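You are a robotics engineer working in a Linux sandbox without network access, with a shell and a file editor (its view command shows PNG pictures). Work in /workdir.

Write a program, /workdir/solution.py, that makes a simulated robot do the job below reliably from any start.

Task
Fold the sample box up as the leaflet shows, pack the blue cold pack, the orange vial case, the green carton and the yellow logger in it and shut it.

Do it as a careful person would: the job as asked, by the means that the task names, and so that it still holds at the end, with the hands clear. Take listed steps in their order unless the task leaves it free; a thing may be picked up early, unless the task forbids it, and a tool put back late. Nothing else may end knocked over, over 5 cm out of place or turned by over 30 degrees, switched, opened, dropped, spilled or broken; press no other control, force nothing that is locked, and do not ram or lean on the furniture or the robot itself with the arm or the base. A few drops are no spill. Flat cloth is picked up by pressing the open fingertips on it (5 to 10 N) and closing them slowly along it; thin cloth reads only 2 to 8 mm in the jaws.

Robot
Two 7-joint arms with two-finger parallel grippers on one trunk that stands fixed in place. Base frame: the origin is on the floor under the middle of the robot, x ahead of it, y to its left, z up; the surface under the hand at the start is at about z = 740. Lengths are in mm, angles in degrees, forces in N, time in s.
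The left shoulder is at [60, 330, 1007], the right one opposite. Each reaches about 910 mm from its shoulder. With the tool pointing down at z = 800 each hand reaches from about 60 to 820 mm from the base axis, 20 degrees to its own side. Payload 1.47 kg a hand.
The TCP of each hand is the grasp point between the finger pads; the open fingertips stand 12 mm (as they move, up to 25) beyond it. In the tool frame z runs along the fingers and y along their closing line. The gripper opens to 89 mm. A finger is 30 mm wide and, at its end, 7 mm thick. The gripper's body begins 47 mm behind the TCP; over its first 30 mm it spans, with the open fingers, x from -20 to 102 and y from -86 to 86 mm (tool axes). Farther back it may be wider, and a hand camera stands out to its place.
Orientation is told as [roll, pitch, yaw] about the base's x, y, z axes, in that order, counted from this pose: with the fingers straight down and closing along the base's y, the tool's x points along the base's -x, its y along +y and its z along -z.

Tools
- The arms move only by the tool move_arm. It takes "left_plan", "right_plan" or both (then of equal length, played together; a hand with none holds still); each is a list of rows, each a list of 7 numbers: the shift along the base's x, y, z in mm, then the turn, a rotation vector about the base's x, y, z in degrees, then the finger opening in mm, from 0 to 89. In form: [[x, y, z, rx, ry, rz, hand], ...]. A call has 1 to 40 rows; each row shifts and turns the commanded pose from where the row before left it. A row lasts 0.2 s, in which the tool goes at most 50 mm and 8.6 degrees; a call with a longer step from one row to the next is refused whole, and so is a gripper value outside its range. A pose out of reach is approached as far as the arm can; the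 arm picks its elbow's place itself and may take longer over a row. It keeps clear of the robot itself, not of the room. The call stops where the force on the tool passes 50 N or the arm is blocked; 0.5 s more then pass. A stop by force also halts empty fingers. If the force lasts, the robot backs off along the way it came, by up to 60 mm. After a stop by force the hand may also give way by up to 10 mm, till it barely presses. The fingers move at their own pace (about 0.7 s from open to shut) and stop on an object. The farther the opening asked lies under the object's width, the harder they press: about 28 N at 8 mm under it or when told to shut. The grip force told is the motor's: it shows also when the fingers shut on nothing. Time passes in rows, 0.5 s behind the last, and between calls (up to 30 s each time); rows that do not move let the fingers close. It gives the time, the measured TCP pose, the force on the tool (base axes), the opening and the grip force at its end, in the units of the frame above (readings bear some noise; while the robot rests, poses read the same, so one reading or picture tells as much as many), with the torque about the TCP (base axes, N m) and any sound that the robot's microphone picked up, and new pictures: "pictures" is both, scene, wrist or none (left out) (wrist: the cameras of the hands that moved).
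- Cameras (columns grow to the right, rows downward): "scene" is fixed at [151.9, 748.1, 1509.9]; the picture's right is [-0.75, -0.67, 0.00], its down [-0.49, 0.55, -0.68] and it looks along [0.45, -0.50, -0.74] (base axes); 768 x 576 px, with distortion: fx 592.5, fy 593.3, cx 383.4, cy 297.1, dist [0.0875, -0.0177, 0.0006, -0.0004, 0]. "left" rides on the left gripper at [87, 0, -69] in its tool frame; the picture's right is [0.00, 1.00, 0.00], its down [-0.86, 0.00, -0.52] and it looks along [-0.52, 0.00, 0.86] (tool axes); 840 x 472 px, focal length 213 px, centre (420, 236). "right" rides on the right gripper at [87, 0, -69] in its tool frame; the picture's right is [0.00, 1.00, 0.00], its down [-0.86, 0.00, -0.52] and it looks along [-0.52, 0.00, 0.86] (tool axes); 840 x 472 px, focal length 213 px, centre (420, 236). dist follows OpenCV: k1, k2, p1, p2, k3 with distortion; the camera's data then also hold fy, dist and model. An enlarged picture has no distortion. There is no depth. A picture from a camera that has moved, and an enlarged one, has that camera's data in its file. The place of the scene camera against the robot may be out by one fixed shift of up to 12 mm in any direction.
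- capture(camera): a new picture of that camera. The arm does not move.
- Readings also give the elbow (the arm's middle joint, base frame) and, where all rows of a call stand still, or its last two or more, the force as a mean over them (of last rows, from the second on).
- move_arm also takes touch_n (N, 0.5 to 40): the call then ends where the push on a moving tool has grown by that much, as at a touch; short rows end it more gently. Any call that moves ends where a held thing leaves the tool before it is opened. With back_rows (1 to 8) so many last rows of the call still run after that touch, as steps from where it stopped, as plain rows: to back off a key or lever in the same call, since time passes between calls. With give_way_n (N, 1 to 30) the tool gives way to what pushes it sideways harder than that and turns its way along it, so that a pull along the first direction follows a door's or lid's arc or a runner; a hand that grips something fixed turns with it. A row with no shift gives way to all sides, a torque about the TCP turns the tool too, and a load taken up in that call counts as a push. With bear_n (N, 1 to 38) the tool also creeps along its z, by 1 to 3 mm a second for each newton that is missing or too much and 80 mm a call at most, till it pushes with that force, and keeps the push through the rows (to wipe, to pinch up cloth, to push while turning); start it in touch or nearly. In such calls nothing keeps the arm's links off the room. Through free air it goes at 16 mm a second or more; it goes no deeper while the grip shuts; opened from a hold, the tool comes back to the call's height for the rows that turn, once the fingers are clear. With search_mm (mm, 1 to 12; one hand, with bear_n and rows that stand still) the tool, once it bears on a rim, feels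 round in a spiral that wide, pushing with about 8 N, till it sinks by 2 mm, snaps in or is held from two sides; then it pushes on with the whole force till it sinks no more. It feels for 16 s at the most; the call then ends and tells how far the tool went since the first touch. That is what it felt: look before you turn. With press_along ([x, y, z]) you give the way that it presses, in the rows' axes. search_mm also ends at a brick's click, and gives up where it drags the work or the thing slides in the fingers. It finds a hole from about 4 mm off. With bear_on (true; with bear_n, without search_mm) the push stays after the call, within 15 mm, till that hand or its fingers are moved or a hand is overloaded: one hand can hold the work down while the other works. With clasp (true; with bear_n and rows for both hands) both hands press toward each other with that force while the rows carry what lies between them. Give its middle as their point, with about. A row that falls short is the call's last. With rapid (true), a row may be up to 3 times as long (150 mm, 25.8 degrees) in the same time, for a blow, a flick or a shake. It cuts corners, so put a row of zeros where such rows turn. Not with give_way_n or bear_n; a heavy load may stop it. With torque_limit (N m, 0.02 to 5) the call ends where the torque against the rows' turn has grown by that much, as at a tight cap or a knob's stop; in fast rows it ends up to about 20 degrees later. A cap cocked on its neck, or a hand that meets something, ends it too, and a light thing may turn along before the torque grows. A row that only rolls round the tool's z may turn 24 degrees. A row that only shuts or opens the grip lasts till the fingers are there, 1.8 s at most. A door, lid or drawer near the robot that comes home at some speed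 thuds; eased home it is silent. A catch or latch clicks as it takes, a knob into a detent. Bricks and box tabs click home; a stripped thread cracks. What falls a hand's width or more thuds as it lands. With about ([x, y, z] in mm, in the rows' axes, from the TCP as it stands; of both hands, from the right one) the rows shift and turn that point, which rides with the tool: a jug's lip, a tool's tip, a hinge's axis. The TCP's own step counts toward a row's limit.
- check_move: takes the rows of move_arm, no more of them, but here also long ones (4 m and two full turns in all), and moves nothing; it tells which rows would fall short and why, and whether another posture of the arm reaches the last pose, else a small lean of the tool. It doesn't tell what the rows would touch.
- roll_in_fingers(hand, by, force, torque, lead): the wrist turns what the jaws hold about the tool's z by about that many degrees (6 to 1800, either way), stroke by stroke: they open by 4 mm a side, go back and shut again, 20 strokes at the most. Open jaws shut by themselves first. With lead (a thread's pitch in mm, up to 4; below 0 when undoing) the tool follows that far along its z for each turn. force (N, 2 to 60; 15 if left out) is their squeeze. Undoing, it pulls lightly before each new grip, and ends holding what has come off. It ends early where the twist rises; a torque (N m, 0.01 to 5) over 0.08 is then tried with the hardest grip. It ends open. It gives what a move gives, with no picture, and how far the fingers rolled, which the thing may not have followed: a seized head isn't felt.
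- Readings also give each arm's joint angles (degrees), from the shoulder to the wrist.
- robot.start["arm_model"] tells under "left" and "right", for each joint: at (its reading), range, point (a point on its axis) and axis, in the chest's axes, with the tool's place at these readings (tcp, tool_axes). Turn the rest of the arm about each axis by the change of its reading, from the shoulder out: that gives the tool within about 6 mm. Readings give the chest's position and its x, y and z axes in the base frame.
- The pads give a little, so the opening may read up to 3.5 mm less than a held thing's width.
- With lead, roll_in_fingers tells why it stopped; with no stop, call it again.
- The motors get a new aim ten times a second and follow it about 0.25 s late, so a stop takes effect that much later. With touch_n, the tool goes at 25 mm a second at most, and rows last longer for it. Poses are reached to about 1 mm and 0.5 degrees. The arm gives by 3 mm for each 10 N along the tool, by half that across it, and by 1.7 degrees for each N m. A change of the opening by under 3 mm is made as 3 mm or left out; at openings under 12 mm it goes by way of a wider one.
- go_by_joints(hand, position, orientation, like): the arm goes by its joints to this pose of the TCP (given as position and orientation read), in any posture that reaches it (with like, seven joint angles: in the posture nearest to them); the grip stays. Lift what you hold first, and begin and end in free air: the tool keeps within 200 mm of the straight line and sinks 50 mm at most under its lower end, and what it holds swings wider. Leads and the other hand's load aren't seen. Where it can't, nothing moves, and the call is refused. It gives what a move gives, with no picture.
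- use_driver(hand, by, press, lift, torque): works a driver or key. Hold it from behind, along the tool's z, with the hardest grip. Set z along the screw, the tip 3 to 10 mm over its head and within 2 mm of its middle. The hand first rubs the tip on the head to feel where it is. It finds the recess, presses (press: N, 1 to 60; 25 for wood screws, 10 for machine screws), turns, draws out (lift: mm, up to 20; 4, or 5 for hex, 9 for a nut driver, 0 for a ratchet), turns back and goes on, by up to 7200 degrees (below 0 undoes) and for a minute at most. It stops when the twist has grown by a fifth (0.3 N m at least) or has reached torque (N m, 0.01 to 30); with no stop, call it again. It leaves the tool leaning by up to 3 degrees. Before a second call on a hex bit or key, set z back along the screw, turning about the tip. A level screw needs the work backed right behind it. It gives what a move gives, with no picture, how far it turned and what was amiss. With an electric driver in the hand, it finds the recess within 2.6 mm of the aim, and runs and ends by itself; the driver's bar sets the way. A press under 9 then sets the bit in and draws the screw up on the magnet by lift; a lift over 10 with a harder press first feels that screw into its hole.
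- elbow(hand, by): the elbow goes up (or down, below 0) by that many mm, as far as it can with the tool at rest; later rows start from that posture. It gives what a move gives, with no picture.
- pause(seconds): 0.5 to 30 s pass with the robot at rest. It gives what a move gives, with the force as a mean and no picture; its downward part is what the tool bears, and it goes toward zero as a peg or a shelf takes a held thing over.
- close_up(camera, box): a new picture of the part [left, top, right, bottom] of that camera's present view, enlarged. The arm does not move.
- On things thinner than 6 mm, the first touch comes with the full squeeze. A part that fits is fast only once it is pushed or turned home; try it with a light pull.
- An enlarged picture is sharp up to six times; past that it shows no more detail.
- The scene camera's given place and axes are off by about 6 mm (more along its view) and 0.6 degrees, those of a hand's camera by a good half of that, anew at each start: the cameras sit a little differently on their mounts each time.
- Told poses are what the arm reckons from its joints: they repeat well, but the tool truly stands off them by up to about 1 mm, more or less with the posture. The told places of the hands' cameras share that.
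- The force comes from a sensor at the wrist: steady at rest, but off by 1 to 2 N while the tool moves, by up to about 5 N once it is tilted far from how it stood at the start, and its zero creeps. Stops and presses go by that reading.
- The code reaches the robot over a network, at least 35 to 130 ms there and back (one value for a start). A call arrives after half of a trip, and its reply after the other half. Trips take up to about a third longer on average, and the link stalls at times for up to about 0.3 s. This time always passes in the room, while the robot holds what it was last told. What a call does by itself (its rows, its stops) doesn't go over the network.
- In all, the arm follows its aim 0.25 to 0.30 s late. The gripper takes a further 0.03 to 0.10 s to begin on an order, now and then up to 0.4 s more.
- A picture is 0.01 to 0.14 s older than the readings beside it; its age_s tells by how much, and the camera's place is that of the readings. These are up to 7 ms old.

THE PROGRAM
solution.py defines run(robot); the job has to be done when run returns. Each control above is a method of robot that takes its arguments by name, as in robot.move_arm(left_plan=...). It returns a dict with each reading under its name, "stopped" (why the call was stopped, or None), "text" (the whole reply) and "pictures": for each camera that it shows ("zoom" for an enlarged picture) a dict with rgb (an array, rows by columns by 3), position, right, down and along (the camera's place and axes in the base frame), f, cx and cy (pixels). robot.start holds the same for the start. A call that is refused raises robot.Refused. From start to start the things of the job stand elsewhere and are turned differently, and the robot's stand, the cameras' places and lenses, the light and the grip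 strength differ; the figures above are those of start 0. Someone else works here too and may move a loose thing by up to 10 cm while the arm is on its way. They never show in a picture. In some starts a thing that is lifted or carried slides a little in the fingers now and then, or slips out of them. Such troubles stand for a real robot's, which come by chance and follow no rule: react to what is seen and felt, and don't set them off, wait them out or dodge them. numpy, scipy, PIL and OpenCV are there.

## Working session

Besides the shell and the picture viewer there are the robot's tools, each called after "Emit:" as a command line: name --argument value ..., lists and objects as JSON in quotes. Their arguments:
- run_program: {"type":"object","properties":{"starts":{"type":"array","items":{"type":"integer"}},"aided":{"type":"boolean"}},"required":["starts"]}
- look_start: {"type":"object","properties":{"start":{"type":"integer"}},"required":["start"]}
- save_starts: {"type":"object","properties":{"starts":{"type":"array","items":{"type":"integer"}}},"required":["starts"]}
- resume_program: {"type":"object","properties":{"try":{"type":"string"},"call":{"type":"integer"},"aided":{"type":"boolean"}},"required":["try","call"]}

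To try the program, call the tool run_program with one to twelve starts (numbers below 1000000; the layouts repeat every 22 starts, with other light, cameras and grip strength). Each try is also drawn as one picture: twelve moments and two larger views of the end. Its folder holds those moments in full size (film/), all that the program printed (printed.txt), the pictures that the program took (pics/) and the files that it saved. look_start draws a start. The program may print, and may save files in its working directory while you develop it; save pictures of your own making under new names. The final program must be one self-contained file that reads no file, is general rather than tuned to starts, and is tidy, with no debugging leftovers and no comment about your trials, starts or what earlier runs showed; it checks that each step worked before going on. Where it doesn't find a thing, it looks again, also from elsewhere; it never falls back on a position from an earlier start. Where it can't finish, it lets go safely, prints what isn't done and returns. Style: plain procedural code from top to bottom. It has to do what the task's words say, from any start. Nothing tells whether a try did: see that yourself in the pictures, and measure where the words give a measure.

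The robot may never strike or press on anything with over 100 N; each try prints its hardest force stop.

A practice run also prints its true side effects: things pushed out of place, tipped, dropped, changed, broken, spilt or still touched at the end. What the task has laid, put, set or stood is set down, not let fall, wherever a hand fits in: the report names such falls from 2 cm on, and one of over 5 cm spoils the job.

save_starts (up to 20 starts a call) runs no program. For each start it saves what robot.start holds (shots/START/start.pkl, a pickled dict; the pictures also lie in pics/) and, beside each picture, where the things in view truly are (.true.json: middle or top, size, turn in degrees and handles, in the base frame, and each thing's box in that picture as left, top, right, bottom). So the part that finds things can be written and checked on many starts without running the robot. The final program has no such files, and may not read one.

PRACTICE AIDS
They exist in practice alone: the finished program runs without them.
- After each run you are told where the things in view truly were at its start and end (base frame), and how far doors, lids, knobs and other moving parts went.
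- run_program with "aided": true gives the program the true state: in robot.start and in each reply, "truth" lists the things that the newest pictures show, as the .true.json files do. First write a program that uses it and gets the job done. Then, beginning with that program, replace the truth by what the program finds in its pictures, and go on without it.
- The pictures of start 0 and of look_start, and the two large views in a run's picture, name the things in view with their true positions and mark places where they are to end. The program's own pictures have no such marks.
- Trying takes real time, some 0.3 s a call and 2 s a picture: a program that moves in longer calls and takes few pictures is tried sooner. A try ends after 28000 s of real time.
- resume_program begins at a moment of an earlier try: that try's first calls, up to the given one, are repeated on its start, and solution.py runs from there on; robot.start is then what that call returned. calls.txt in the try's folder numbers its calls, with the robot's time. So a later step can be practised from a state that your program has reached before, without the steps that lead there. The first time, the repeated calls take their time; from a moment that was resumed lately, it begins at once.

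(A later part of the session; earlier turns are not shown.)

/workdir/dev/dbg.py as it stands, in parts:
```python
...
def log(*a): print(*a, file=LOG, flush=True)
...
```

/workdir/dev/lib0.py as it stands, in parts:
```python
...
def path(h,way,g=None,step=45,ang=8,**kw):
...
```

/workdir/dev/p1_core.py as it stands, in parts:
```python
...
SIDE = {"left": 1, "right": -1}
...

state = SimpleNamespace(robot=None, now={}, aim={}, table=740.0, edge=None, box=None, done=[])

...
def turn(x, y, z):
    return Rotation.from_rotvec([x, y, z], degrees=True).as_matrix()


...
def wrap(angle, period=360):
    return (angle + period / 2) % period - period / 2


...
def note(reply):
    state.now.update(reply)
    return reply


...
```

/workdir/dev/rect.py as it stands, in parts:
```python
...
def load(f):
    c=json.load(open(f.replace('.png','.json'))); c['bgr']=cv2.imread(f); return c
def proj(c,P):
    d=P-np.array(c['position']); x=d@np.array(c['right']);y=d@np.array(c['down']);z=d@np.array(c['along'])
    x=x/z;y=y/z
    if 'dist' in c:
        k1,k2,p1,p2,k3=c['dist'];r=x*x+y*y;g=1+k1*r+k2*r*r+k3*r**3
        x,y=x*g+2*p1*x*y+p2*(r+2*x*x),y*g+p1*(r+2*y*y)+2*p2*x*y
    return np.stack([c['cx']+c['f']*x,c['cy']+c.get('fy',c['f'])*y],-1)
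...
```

View /workdir/tmp/a.png

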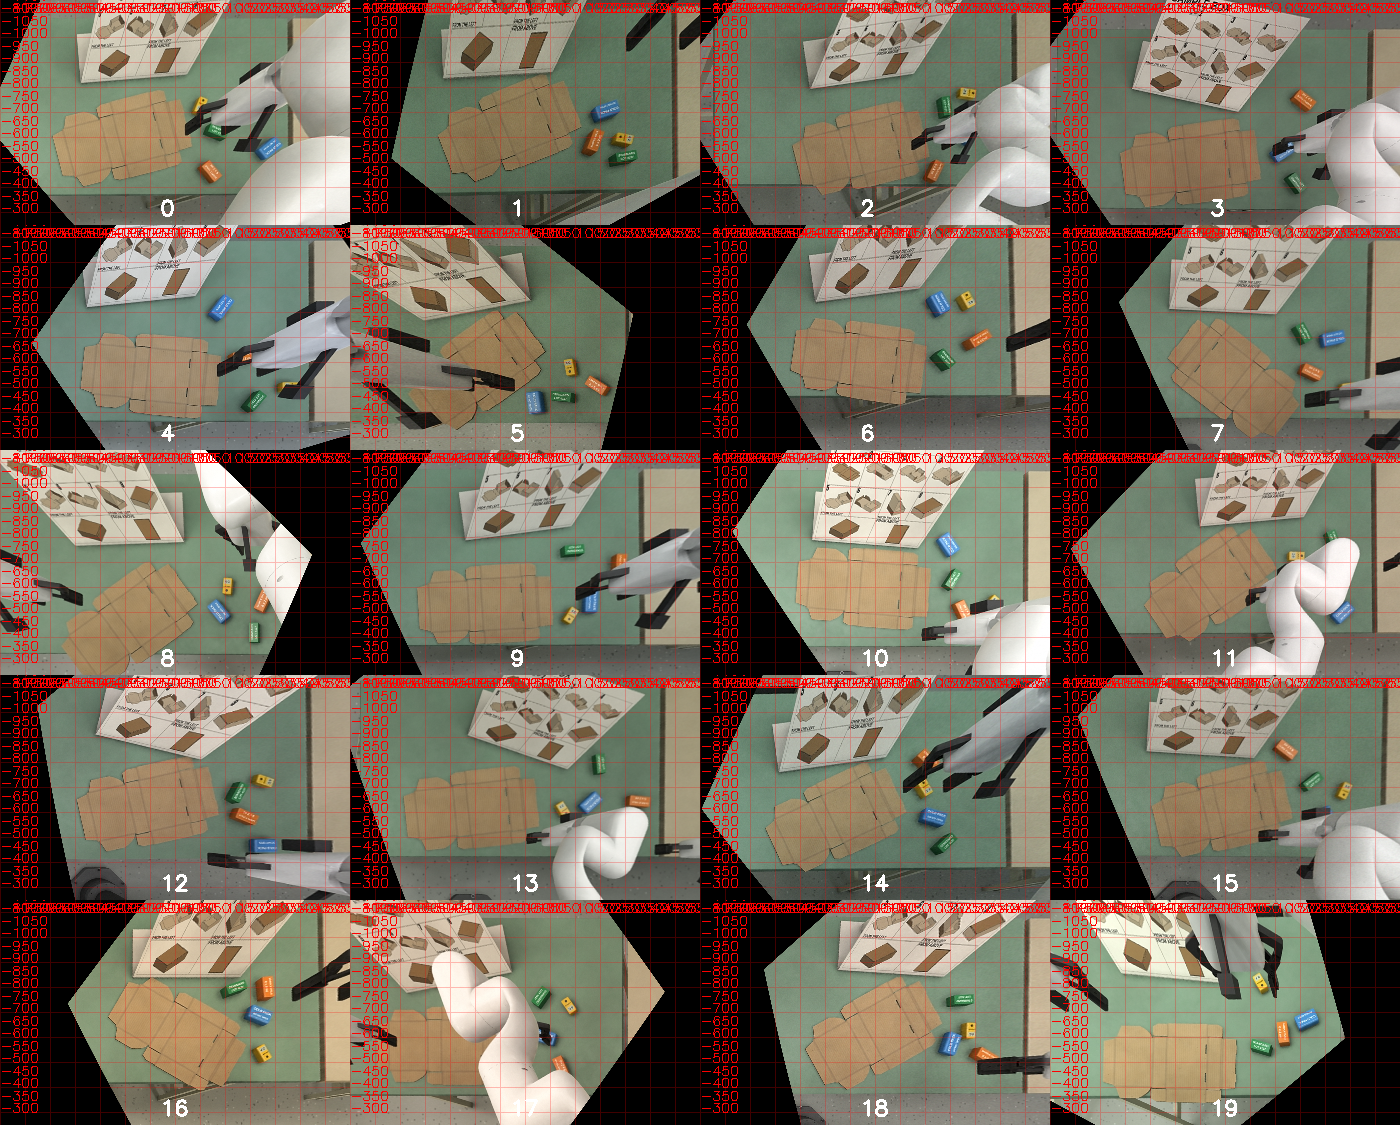

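```bash
cd /workdir
python3 - <<'EOF'
import sys,json,glob; sys.path.insert(0,'dev')
from rect import *
np.set_printoptions(precision=2,suppress=True,linewidth=200)
acc={}
ims=[]
for s in list(range(20))+[22,23,24,25]:
    T={}
    for f in glob.glob(f'shots/{s}/pics/*.true.json'):
        for t in json.load(open(f))['things']: T[t['name']]=t
    for cam in('left','right'):
        c=load(f'shots/{s}/pics/000_{cam}.png'); seen={t['name'] for t in json.load(open(f'shots/{s}/pics/000_{cam}.true.json'))['things'] if 'box' in t}
        im=c['bgr'][...,::-1].astype(float)+2
        if s in(0,4,5,10,12,14,19,23) and cam=='right': ims.append(cv2.resize(c['bgr'],None,fx=.55,fy=.55,interpolation=cv2.INTER_AREA))
        def sample(t,off=(0,0),sz=None,z=None):
            a=np.radians(t['yaw']); R=np.array([[np.cos(a),-np.sin(a)],[np.sin(a),np.cos(a)]])
            g=np.random.default_rng(0).uniform(-.4,.4,(200,2))*(sz or t['size'][:2])+off
            P=np.c_[g@R.T+t['centre'][:2],np.full(200,z or t['foot_top_z'][1])]
            if ((P-c['position'])@c['along']).min()<20: return None
            p=proj(c,P).round().astype(int); ok=(p[:,0]>0)&(p[:,0]<840)&(p[:,1]>0)&(p[:,1]<472)
            if ok.mean()<.8: return None
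            v=im[p[ok,1],p[ok,0]]; m=np.median(v,0); return [np.log(m[0]/m[1]),np.log(m[2]/m[1]),m[1]]
        for n in('sample box','blue cold pack','orange vial case','green carton','yellow logger'):
            if n in seen:
                r=sample(T[n])
                if r: acc.setdefault(n,[]).append(r)
        r=sample(T['sample box'],(130,-175),[30,30],740)
        if r: acc.setdefault('table',[]).append(r)
for n,v in acc.items():
    v=np.array(v); print(n,len(v)); print(np.percentile(v,[0,10,25,50,75,90,100],axis=0).T)
cv2.imwrite('tmp/a.png',np.vstack([np.hstack(ims[i:i+3]) for i in (0,3)]))
EOF
```

```text
sample box 47
[[  0.11   0.14   0.15   0.17   0.19   0.21   0.38]
 [ -0.47  -0.38  -0.35  -0.31  -0.29  -0.28  -0.21]
 [113.   118.6  131.5  141.   150.   162.2  177.  ]]
blue cold pack 46
[[ -0.59  -0.55  -0.48  -0.41  -0.33  -0.28  -0.03]
 [ -0.11   0.23   0.26   0.3    0.35   0.37   0.39]
 [ 30.   107.5  124.12 135.75 151.75 157.   180.  ]]
orange vial case 48
[[  0.1    0.37   0.41   0.48   0.53   0.58   0.75]
 [ -0.94  -0.76  -0.65  -0.49  -0.35  -0.31  -0.15]
 [ 37.   106.75 113.25 127.25 146.5  155.4  183.  ]]
green carton 48
[[ -0.68  -0.53  -0.44  -0.37  -0.32  -0.26   0.04]
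 [ -0.52  -0.41  -0.36  -0.32  -0.26  -0.21  -0.04]
 [ 25.   109.7  126.88 141.   153.   163.15 182.  ]]
yellow logger 48
[[ -0.05   0.04   0.08   0.1    0.12   0.15   0.3 ]
 [ -1.17  -0.93  -0.82  -0.72  -0.62  -0.55  -0.06]
 [ 20.   143.7  158.5  172.   184.75 200.8  228.  ]]
table 48
[[ -0.23  -0.21  -0.19  -0.16  -0.08   0.     0.06]
 [ -0.32  -0.24  -0.21  -0.18  -0.13  -0.1    0.03]
 [ 20.    33.   110.75 129.5  145.25 158.8  173.  ]]
```

View /workdir/tmp/a.png

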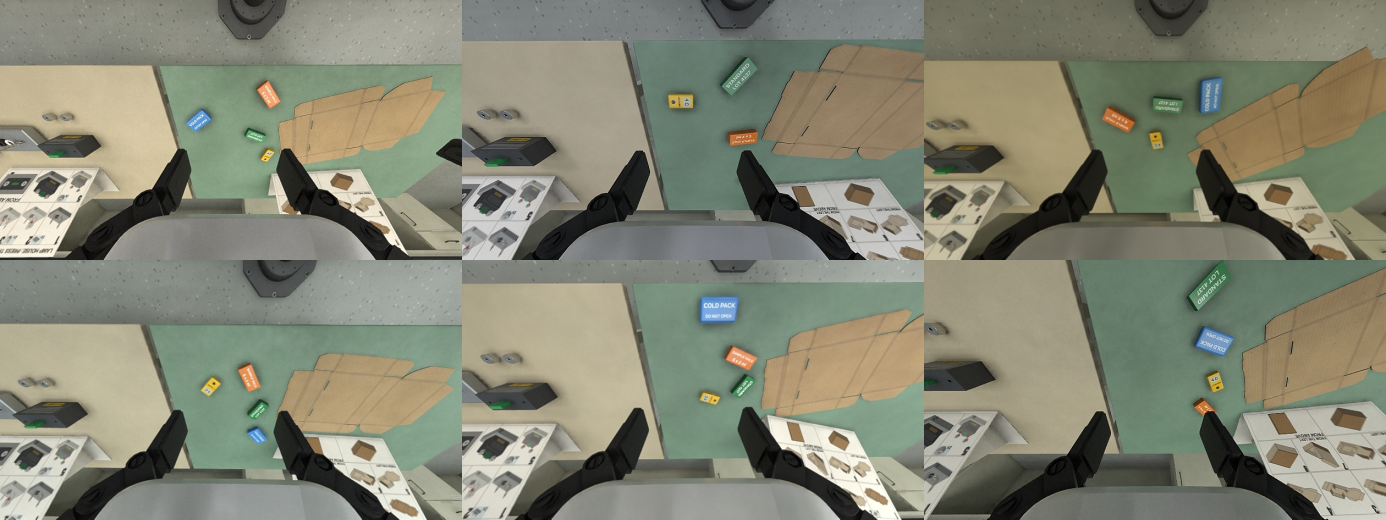

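```bash
cd /workdir && ls runs/023_start2/pics | grep png | tr '\n' ' '; ls runs/030_start2/pics | grep png | tr '\n' ' '; python3 - <<'EOF'
import sys,json,glob; sys.path.insert(0,'dev')
from rect import *
fs=['shots/5/pics/000_right.png', sorted(glob.glob('runs/023_start2/pics/*left.png'))[-1], sorted(glob.glob('runs/030_start2/pics/*right.png'))[-5], sorted(glob.glob('runs/030_start2/pics/*right.png'))[-7]]
rows=[]
for f in fs:
    m=cv2.imread(f); im=cv2.GaussianBlur(m[...,::-1].astype(np.float32),(0,0),.7)+3
    a=np.log(im[...,0]/im[...,1]); b=np.log(im[...,2]/im[...,1])
    A=cv2.applyColorMap(np.clip((a+.5)*255,0,255).astype(np.uint8),cv2.COLORMAP_TURBO); B=cv2.applyColorMap(np.clip((b+.8)*255,0,255).astype(np.uint8),cv2.COLORMAP_TURBO)
    rows.append(cv2.resize(np.hstack([m,A,B]),None,fx=.6,fy=.6,interpolation=cv2.INTER_AREA))
bar=cv2.applyColorMap(np.tile(np.linspace(0,255,rows[0].shape[1]).astype(np.uint8),(12,1)),cv2.COLORMAP_TURBO)
bar[:,::rows[0].shape[1]//10]=0
cv2.imwrite('tmp/a.png',np.vstack(rows+[bar]))
EOF
```

```text
000_left.png 000_right.png 000_scene.png 012_left.png 024_left.png 028_left.png 036_left.png 044_left.png 057_left.png 065_left.png 071_left.png 075_left.png 081_right.png 087_right.png 094_right.png 097_right.png 107_right.png 118_right.png 119_zoom.png 122_right.png 126_zoom.png 135_zoom.png 138_right.png 139_zoom.png 226_right.png 232_left.png 234_right.png 249_right.png 251_right.png 252_scene.png 254_right.png 258_right.png 263_right.png 265_right.png 270_right.png 275_right.png 277_right.png 281_right.png 286_right.png 289_right.png 293_right.png 298_right.png 299_right.png 300_scene.png 301_zoom.png 308_right.png 310_right.png 312_right.png 313_zoom.png 
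```

View /workdir/tmp/a.png

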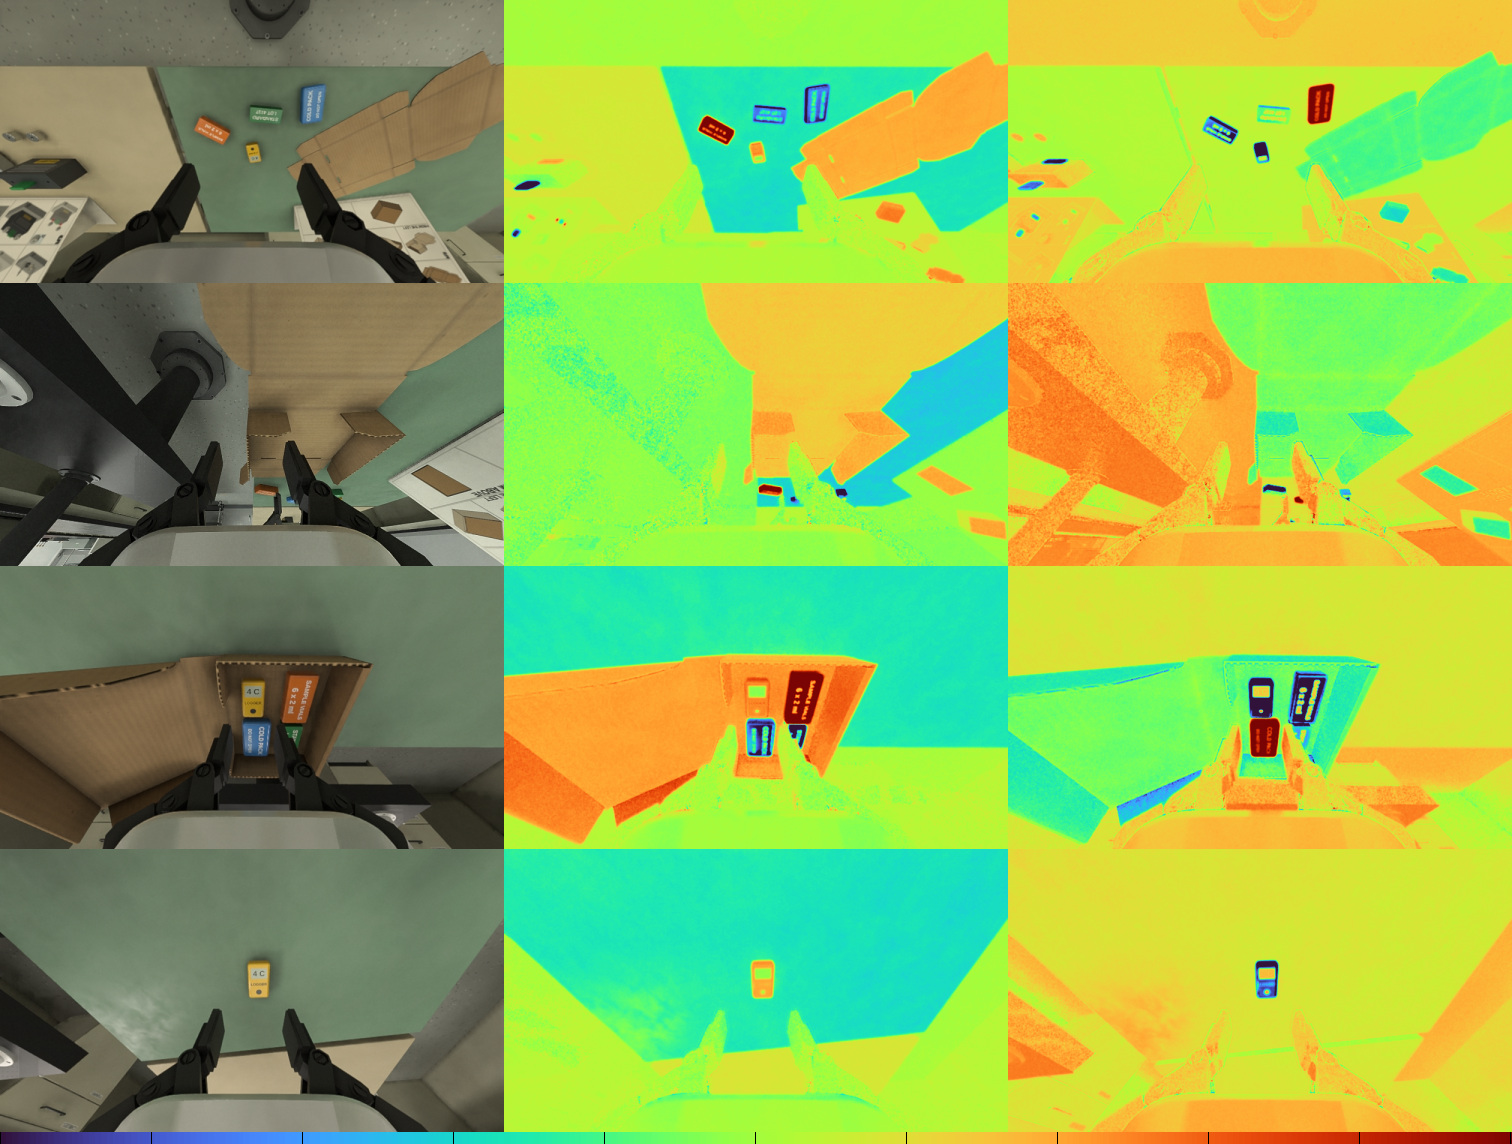

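```bash
cd /workdir && python3 - <<'EOF'
import json,glob
for s in list(range(20))+[22,23]:
    o=[]
    for cam in('left','right'):
        c=json.load(open(f'shots/{s}/pics/000_{cam}.json')); o.append((round(c['f']),c['cx'],c['cy'],c.get('dist')))
    if s<4 or o[0][3]: print(s,o)
print(c.keys())
EOF
cat > dev/p2_vision.py <<'EOF'

# ---------------------------------------------------------------- the blank and the things

def blank_panels():
    """name: (parent, a point of the crease, the way out from the crease, outline), all in the flat blank."""
    def strip(v0, half0, v1, half1):
        return [(-half0, v0), (half0, v0), (half1, v1), (-half1, v1)]

    panels = {"base": (None, (0, 0), (0, 1), strip(-81.5, 101.5, 81.5, 101.5)),
              "front wall": ("base", (0, -81.5), (0, -1), strip(-81.5, 103, -134.5, 103)),
              "wall top": ("front wall", (0, -134.5), (0, -1), strip(-134.5, 103, -141.5, 103)),
              "inner wall": ("wall top", (0, -141.5), (0, -1), strip(-141.5, 98.5, -191, 95.5)),
              "back wall": ("base", (0, 81.5), (0, 1), strip(81.5, 101.5, 134.5, 101.5)),
              "lid": ("back wall", (0, 134.5), (0, 1), strip(134.5, 97, 288, 97)),
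              "flap": ("lid", (0, 288), (0, 1), strip(288, 92, 331, 80))}
    side = np.array([(101.5, -76.5), (154.3, -76.5), (154.3, 76.5), (101.5, 76.5)])
    ear = np.array([(104.5, 76.5), (152, 76.5), (152, 115), (142, 134.5), (104.5, 134.5)])
    wing = np.array([(97, 145), (118, 156), (132, 171), (140.5, 192), (140.5, 264), (97, 281)])
    for sign, name in FLANK.items():
        panels[name + " side"] = ("base", (101.5 * sign, 0), (sign, 0), side * [sign, 1])
        panels[name + " wing"] = ("lid", (97 * sign, 0), (sign, 0), wing * [sign, 1])
        for end, which in END.items():
            panels["%s %s ear" % (name, which)] = (name + " side", (0, 78 * end), (0, end), ear * [sign, end])
    return {name: SimpleNamespace(parent=parent, crease=np.array([*crease, 0.0]), axis=np.cross([*out, 0], [0, 0, 1]),
                                  outline=np.c_[outline, np.zeros(len(outline))])
            for name, (parent, crease, out, outline) in panels.items()}


def thing(name, size, place, squeeze, colour):
    """colour tells from log(red / green) and log(blue / green) which pixels may show the thing."""
    return SimpleNamespace(name=name, size=np.array(size, float), place=np.array(place, float), squeeze=squeeze,
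                           colour=colour, at=None)


FLANK, END = {-1: "near", 1: "far"}, {-1: "front", 1: "back"}
PANELS = blank_panels()
THINGS = [thing("blue cold pack", (85, 50, 20), (-41, 30), 7, lambda red, blue: blue - red > 0.4),
          thing("orange vial case", (80, 40, 22), (43, -28), 7, lambda red, blue: (red > 0.4) & (red > -0.7 * blue)),
          thing("green carton", (75, 35, 22), (-42, -31), 4, lambda red, blue: (red < -0.33) & (blue < -0.15)),
          thing("yellow logger", (62, 34, 18), (45, 35), 7, lambda red, blue: (red > -0.05) & (blue + red < -0.42))]


def panel_frames(box, folds):
    """Each panel's (rotation, shift) from the flat blank into the base frame."""
    frames = {None: (turn(0, 0, box[2]), np.array([*box[:2], state.table + 1.5]))}
    for name, part in PANELS.items():
        rotation, shift = frames[part.parent]
        if folds.get(name):
            fold = turn(*(part.axis * folds[name]))
            rotation, shift = rotation @ fold, shift + rotation @ (part.crease - fold @ part.crease)
        frames[name] = rotation, shift
    return frames


# ---------------------------------------------------------------- pictures

MAP_CORNER, MAP_SIZE = np.array([100.0, -700.0]), np.array([900, 1500])


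def take_view(hand):
    """A new picture of the hand's camera as colour ratios, balanced on the green of the table."""
    picture = note(state.robot.capture(camera=hand))["pictures"][hand]
    rgb = cv2.GaussianBlur(picture["rgb"].astype(np.float32), (0, 0), 0.7) + 3
    red, blue, lit = np.log(rgb[..., 0] / rgb[..., 1]), np.log(rgb[..., 2] / rgb[..., 1]), rgb.max(axis=2) > 45
    greenish = lit & (red < -0.1) & (red > -0.32) & (blue < -0.03)
    if greenish.mean() > 0.02:
        red, blue = red - np.median(red[greenish]) - 0.19, blue - np.median(blue[greenish]) - 0.18
    return SimpleNamespace(hand=hand, red=red, blue=blue, lit=lit, tan=red - 0.5 * blue,
                           table=lit & (abs(red + 0.19) < 0.09) & (abs(blue + 0.18) < 0.1),
                           eye=np.array(picture["position"], float), f=picture["f"],
                           axes=np.array([picture[key] for key in ("right", "down", "along")], float),
                           centre=np.array([picture["cx"], picture["cy"]]))


def camera(view):
    """Place and axes of the view's camera, put right by what is known of its mount."""
    mount = state.mount[view.hand]
    return view.eye + mount[:3] @ view.axes, turn(*mount[3:]) @ view.axes


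def project(view, points):
    eye, frame = camera(view)
    seen = (points - eye) @ frame.T
    return view.centre + view.f * seen[..., :2] / np.maximum(seen[..., 2:], 1e-3)


def on_plane(view, pixels, height=0.0):
    """Where the pixels' rays meet a level plane that high above the table."""
    eye, frame = camera(view)
    rays = (pixels - view.centre) / view.f @ frame[:2] + frame[2]
    return eye[:2] + rays[..., :2] * (state.table + height - eye[2]) / np.minimum(rays[..., 2:], -1e-3)


def sample(image, pixels):
    pixels = np.clip(pixels, -9, 9999).astype(np.float32)
    return cv2.remap(image.astype(np.float32), pixels[..., 0], pixels[..., 1], cv2.INTER_LINEAR)


def from_above(view, image, cell):
    """The image laid on the table, as a map with x down its rows."""
    x, y = np.mgrid[:MAP_SIZE[0]:cell, :MAP_SIZE[1]:cell] + MAP_CORNER[:, None, None]
    return sample(image, project(view, np.dstack([x, y, np.full_like(x, state.table)])))


def card_shadow(view, box, folds, cell):
    """Map of the part of the table that the card hides from the camera."""
    eye = camera(view)[0]
    mask = np.zeros(-(-MAP_SIZE // cell), np.uint8)
    frames = panel_frames(box, folds)
    for name, part in PANELS.items():
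        rays = part.outline @ frames[name][0].T + frames[name][1] - eye
        spots = eye[:2] + rays[:, :2] * (state.table + 1.5 - eye[2]) / np.minimum(rays[:, 2:], -20)
        cv2.fillConvexPoly(mask, np.round((spots - MAP_CORNER)[:, ::-1] * 16 / cell).astype(np.int32), 1, shift=4)
    return mask


# ---------------------------------------------------------------- finding the box

def rough_fit(view, starts, scanned=()):
    """Move the model, and swing the scanned panels, till it covers the most card and the least table."""
    evidence = from_above(view, (view.lit & (view.tan > 0.24)) - 1.5 * view.table, 3)

    def score(box, folds):
        return cv2.mean(evidence * card_shadow(view, box, folds, 3))[0]

    def climb(box, folds):
        best = score(box, folds)
        for step in (32, 16, 8, 4, 2):
            while True:
                near = [box + step * sign * way for way in np.diag([1, 1, 0.25]) for sign in (1, -1)]
                scores = [score(other, folds) for other in near]
                if max(scores) <= best + 1e-5:
                    break
                best, box = max(scores), near[int(np.argmax(scores))]
        return best, box

    folds = dict(state.folds)
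    for _ in range(2 if scanned else 1):
        starts = [max((climb(np.array(start, float), folds) for start in starts), key=lambda found: found[0])[1]]
        for name in scanned:
            angles = sorted(range(0, 130, 4), key=lambda angle: abs(angle - state.folds[name]))
            scores = np.array([score(starts[0], {**folds, name: angle}) for angle in angles])
            folds[name] = angles[int(np.argmax(scores > scores.max() - 2e-5))]
    return starts[0], folds


def outline_matches(view, box, folds, reach):
    """For points on the model's silhouette, the card's edge within `reach` pixels across it.

    Returns {panel: (points in the flat blank, edge pixels, edge normals)}.
    """
    frames, mask = panel_frames(box, folds), card_shadow(view, box, folds, 1)
    offsets = np.arange(-reach - 3, reach + 3.1, 0.5)
    matches = {}
    for name, part in PANELS.items():
        def pixels(points):
            return project(view, points @ frames[name][0].T + frames[name][1])

        sides = [np.linspace(a, b, 2 + int(np.linalg.norm(b - a) / 4))
                 for a, b in zip(part.outline, np.roll(part.outline, 1, axis=0))]
        points = np.vstack([side[1:-1] for side in sides])
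        along = pixels(np.vstack([side[2:] for side in sides])) - pixels(points)
        normals = along[:, ::-1] * [1, -1] / np.maximum(np.linalg.norm(along, axis=1), 1e-9)[:, None]
        for_out = np.sum(normals * (pixels(points) - pixels(0.9 * points + 0.1 * part.outline.mean(axis=0))), axis=1)
        normals *= np.sign(for_out)[:, None]
        points[:, 2] = 1.5 * np.sign(np.sum(normals * (pixels(points + [0, 0, 1]) - pixels(points)), axis=1))
        line = pixels(points)[:, None] + offsets[:, None] * normals[:, None]
        outside = on_plane(view, pixels(points) + 3 * normals, 1.5) - MAP_CORNER
        tan, lit = sample(view.tan, line), sample(view.lit, line)
        drop = np.maximum(tan[:, 4:-8] - tan[:, 8:-4], 0) * (tan[:, :-12] > 0.24) * (tan[:, 12:] < 0.14) * (lit[:, 12:] > 0.9)
        weight = drop ** 4 * (abs(np.arange(drop.shape[1]) - np.argmax(drop, axis=1)[:, None]) <= 3)
        found = (drop.max(axis=1) > 0.1) & (sample(mask, outside[:, None, ::-1])[:, 0] < 0.5)
        if found.any():
            across = weight[found] @ offsets[6:-6] / weight[found].sum(axis=1)
            matches[name] = points[found], pixels(points[found]) + across[:, None] * normals[found], normals[found]
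    return matches


def fine_fit(views, box, folds, calibrate=False):
    """Fit place, folds and, if asked, the camera's mount to the card's edges; also returns the edges' misses in pixels."""
    names = [name for name in folds if folds[name]]
    hand = views[0].hand
    prior = np.array([*box, *[folds[name] for name in names], *(np.zeros(6) if calibrate else [])])
    slack = np.array([50, 50, 20] + [4] * len(names) + ([3, 3, 3, 0.4, 0.4, 0.4] if calibrate else []))

    def unpack(values):
        if calibrate:
            state.mount[hand] = values[-6:]
        return values[:3], {**folds, **dict(zip(names, values[3:]))}

    def misses(values):
        frames = panel_frames(*unpack(values))
        gaps = [np.sum((project(view, points @ frames[name][0].T + frames[name][1]) - edge) * normals, axis=1)
                for view, found in zip(views, matches) for name, (points, edge, normals) in found.items()]
        return np.concatenate([*gaps, (values - prior) / slack])

    values = prior
    for reach in (9, 5, 3):
        matches = [outline_matches(view, *unpack(values), reach) for view in views]
        values = least_squares(misses, values, loss="cauchy", f_scale=reach / 4, x_scale=slack, max_nfev=15).x
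    gaps = misses(values)[:-len(prior)]
    return *unpack(values), gaps


def box_agrees(view, box, folds, gaps):
    """Whether enough edge was matched and no table shows where the model has card."""
    inside = cv2.erode(card_shadow(view, box, folds, 3), np.ones((5, 5))) > 0
    bare = from_above(view, view.table, 3)[inside].sum() * 9
    return np.sum(abs(gaps) < 1.2) > max(50, 0.7 * len(gaps)) and bare < 400
EOF
python3 - <<'EOF'
s=open('/workdir/dev/p1_core.py').read()
s=s.replace("state = SimpleNamespace(robot=None, now={}, aim={}, table=740.0, edge=None, box=None, done=[])","state = SimpleNamespace(robot=None, now={}, aim={}, mount={hand: np.zeros(6) for hand in SIDE}, table=740.0, edge=None,\n                        box=None, folds={}, done=[])")
open('/workdir/dev/p1_core.py','w').write(s)
EOF
cat > dev/off.py <<'EOF'
# offline harness: loads core+vision with a fake robot
import json,glob,time,cv2,numpy as np
np.set_printoptions(precision=1,suppress=True,linewidth=200)
exec(open('/workdir/dev/p1_core.py').read()+open('/workdir/dev/p2_vision.py').read())
class Fake:
    def capture(self,camera):
        c=json.load(open(self.f.replace('.png','.json'))); c['rgb']=cv2.imread(self.f)[...,::-1]; return dict(pictures={camera:c})
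state.robot=Fake()
def view_of(f):
    state.robot.f=f; v=take_view('left' if f.endswith('left.png') else 'right'); v.file=f; return v
def truth_of(s):
    T={}
    for f in glob.glob(f'/workdir/shots/{s}/pics/*.true.json'):
        for t in json.load(open(f))['things']: T[t['name']]=t
    return T
def draw(v,box,folds,z=1):
    im=cv2.resize(cv2.imread(v.file),None,fx=z,fy=z,interpolation=cv2.INTER_CUBIC); fr=panel_frames(box,folds)
    for n,(pts,edge,nor) in outline_matches(v,box,folds,3).items():
        for e in edge: cv2.circle(im,tuple(((e+.5)*z-.5).round().astype(int).tolist()),1,(255,0,0),-1)
    for n,p in PANELS.items():
        for a,b in zip(p.outline,np.roll(p.outline,1,0)):
            P=project(v,np.linspace(a,b,int(np.linalg.norm(b-a)/3)+2)@fr[n][0].T+fr[n][1])
            for q in ((P+.5)*z-.5).round():
                if 0<=q[0]<im.shape[1] and 0<=q[1]<im.shape[0]: im[int(q[1]),int(q[0])]=(0,0,255)
    return im
EOF
cat > tmp/t1.py <<'EOF'
exec(open('/workdir/dev/off.py').read())
for s in list(range(20))+[22,23,24,25]:
    b=truth_of(s)['sample box']; o=f'{s:2d}'
    for cam in('left','right'):
        v=view_of(f'/workdir/shots/{s}/pics/000_{cam}.png'); t=time.time()
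        state.folds={n:0 for n in PANELS}
        box,folds=rough_fit(v,[(570,170,a) for a in range(0,360,45)]); t1=time.time()-t
        box2,folds,g=fine_fit([v],box,folds)
        e=lambda q:np.r_[q[:2]-b['centre'][:2],wrap(q[2]-b['yaw'])]
        o+=f" | {e(box)} {e(box2)} n{len(g)} {np.mean(abs(g)<1.2):.2f} {box_agrees(v,box2,folds,g)} {t1:.1f} {time.time()-t-t1:.1f}s"
    print(o)
EOF
python3 tmp/t1.py
```

```text
0 [(213, 420.0, 236.0, None), (213, 420.0, 236.0, None)]
1 [(213, 420.0, 236.0, None), (213, 420.0, 236.0, None)]
2 [(213, 420.0, 236.0, None), (213, 420.0, 236.0, None)]
3 [(213, 420.0, 236.0, None), (213, 420.0, 236.0, None)]
dict_keys(['position', 'right', 'down', 'along', 'f', 'cx', 'cy', 'age_s'])
 0 | [ 1. -5.  0.] [ 1.7 -9.1  0.3] n363 0.48 False 0.3 0.1s | [-1.  -1.   0.5] [-2.3 -5.   0.3] n355 0.86 True 0.3 0.1s
 1 | [0. 2. 0.] [-2.9  1.7 -0.2] n398 0.83 True 0.3 0.1s | [-2.  -4.  -0.5] [-2.2 -8.5 -0.7] n330 0.88 True 0.3 0.1s
 2 | [-3.  -1.   0.5] [-2.9 -0.6  0.4] n374 0.90 True 0.3 0.1s | [3. 5. 0.] [ 1.2  4.7 -0.1] n369 0.71 True 0.3 0.1s
 3 | [-5.  3.  0.] [-6.8  4.  -0.1] n398 0.68 False 0.3 0.1s | [3. 3. 1.] [ 0.9 -1.1  0.4] n358 0.72 True 0.3 0.1s
 4 | [-2. -4.  0.] [-3.5 -5.9  0.4] n379 0.68 False 0.3 0.1s | [0.  0.  0.5] [-0.6 -2.   0.2] n279 0.80 True 0.3 0.1s
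 5 | [-1.  2.  0.] [-1.3  2.6 -0.1] n344 0.82 True 0.3 0.1s | [-3. -6.  0.] [-2.6 -8.5  0.2] n289 0.90 True 0.4 0.1s
 6 | [-4. -6.  0.] [-5.  -6.7 -0.1] n379 0.85 True 0.2 0.1s | [-4.  2.  0.] [-4.1 -0.6  0.1] n355 0.95 True 0.3 0.1s
 7 | [-5.   0.   0.5] [-6.4  0.2  0.6] n401 0.89 True 0.4 0.1s | [-1.   4.  -0.5] [-4.1  2.8  0.1] n396 0.79 True 0.3 0.1s
 8 | [ 2. -4.  0.] [ 0.6 -4.7 -0.1] n390 0.85 True 0.4 0.1s | [-4. -6.  1.] [ -3.5 -10.6  -0.1] n166 0.62 False 0.3 0.1s
 9 | [-5.  -5.   0.5] [-5.3 -5.6  0.4] n402 0.59 False 0.3 0.1s | [-3. -3.  0.] [-3.1 -5.  -0.1] n298 0.89 True 0.3 0.1s
10 | [-6.  0.  0.] [-6.8 -0.3  0.3] n371 0.89 True 0.3 0.1s | [2. 4. 0.] [0.5 3.5 0.1] n356 0.78 True 0.3 0.1s
11 | [-2.  -7.  -0.5] [-2.4 -7.4 -0.2] n393 0.92 True 0.3 0.1s | [-2. -1.  0.] [-2.2 -4.5 -0.1] n285 0.87 True 0.3 0.1s
12 | [0.  6.  0.5] [-3.   8.9  0.5] n289 0.69 False 0.3 0.1s | [-8.  -6.   0.5] [-8.8 -7.8  0.5] n303 0.64 False 0.3 0.1s
13 | [0.  0.  0.5] [-0.1 -0.7  0.6] n389 0.86 True 0.2 0.1s | [4. 6. 1.] [0.5 3.6 0.5] n369 0.78 True 0.3 0.1s
14 | [ 2. -5.  1.] [-0.6 -3.6  0.8] n382 0.77 True 0.2 0.1s | [-2. -1.  1.] [-2.6 -4.   0.7] n238 0.92 True 0.3 0.1s
15 | [ 4. -3.  0.] [ 0.9 -1.8  0.2] n368 0.73 True 0.3 0.1s | [-2.  -5.   0.5] [-3.5 -6.3  0.7] n360 0.72 True 0.3 0.1s
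16 | [-5. -6.  0.] [-4.5 -5.1 -0. ] n382 0.86 True 0.4 0.1s | [-5.   0.   0.5] [-6.7 -1.3  0.7] n360 0.95 True 0.3 0.1s
17 | [2. 2. 0.] [-0.6  7.3  0.2] n355 0.52 False 0.3 0.1s | [-2. -2.  1.] [-4.1 -3.2  0.5] n370 0.81 True 0.3 0.1s
18 | [-1. -5.  0.] [-2.5 -5.   0. ] n375 0.92 True 0.3 0.1s | [-11.   -3.    0.5] [-11.8  -4.9   0.7] n362 0.91 True 0.2 0.1s
19 | [2. 1. 0.] [2.4 1.3 0.4] n401 0.83 True 0.3 0.1s | [-4. -9.  0.] [ -2.3 -11.7   0.3] n389 0.89 True 0.3 0.1s
22 | [ 2.  -1.  -0.5] [ 0.  2. -0.] n394 0.74 True 0.3 0.1s | [0. 3. 0.] [-1.6  0.8  0. ] n355 0.87 True 0.3 0.1s
23 | [ 2.   0.  -0.5] [ 0.1  0.5 -0.5] n380 0.92 True 0.2 0.1s | [ 4.  2. -1.] [ 2.9 -1.2 -0.9] n290 0.78 True 0.3 0.1s
24 | [-3. -1.  0.] [-3.3 -0.9  0.1] n398 0.84 True 0.2 0.1s | [-3.  -5.   0.5] [-3.2 -7.7  0.3] n317 0.87 True 0.4 0.1s
25 | [11. -1.  1.] [11. -1.  1.] n0 nan False 0.3 0.0s | [-1. -3.  0.] [-0.4 -5.4  0.5] n394 0.84 True 0.3 0.1s
numpy/_core/fromnumeric.py:3860: RuntimeWarning: Mean of empty slice.
  return _methods._mean(a, axis=axis, dtype=dtype,
numpy/_core/_methods.py:144: RuntimeWarning: invalid value encountered in scalar divide
  ret = ret.dtype.type(ret / rcount)
```

```bash
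cd /workdir; ls; ls dev; wc -l dev/*.py
```

```text
dev
pics
runs
shots
solution.py
start0
tmp
dbg.py
e.py
e_lid033.py
geo.py
last.sh
lib0.py
mk.sh
mont.py
off.py
p1_core.py
p2_vision.py
p3_steps.py
p4_pack.py
p5_lid.py
rect.py
   51 dev/dbg.py
   21 dev/e.py
   21 dev/e_lid033.py
   37 dev/geo.py
  104 dev/lib0.py
   13 dev/mont.py
   25 dev/off.py
  167 dev/p1_core.py
  209 dev/p2_vision.py
  168 dev/p3_steps.py
   31 dev/p4_pack.py
   50 dev/p5_lid.py
   23 dev/rect.py
  920 total
```

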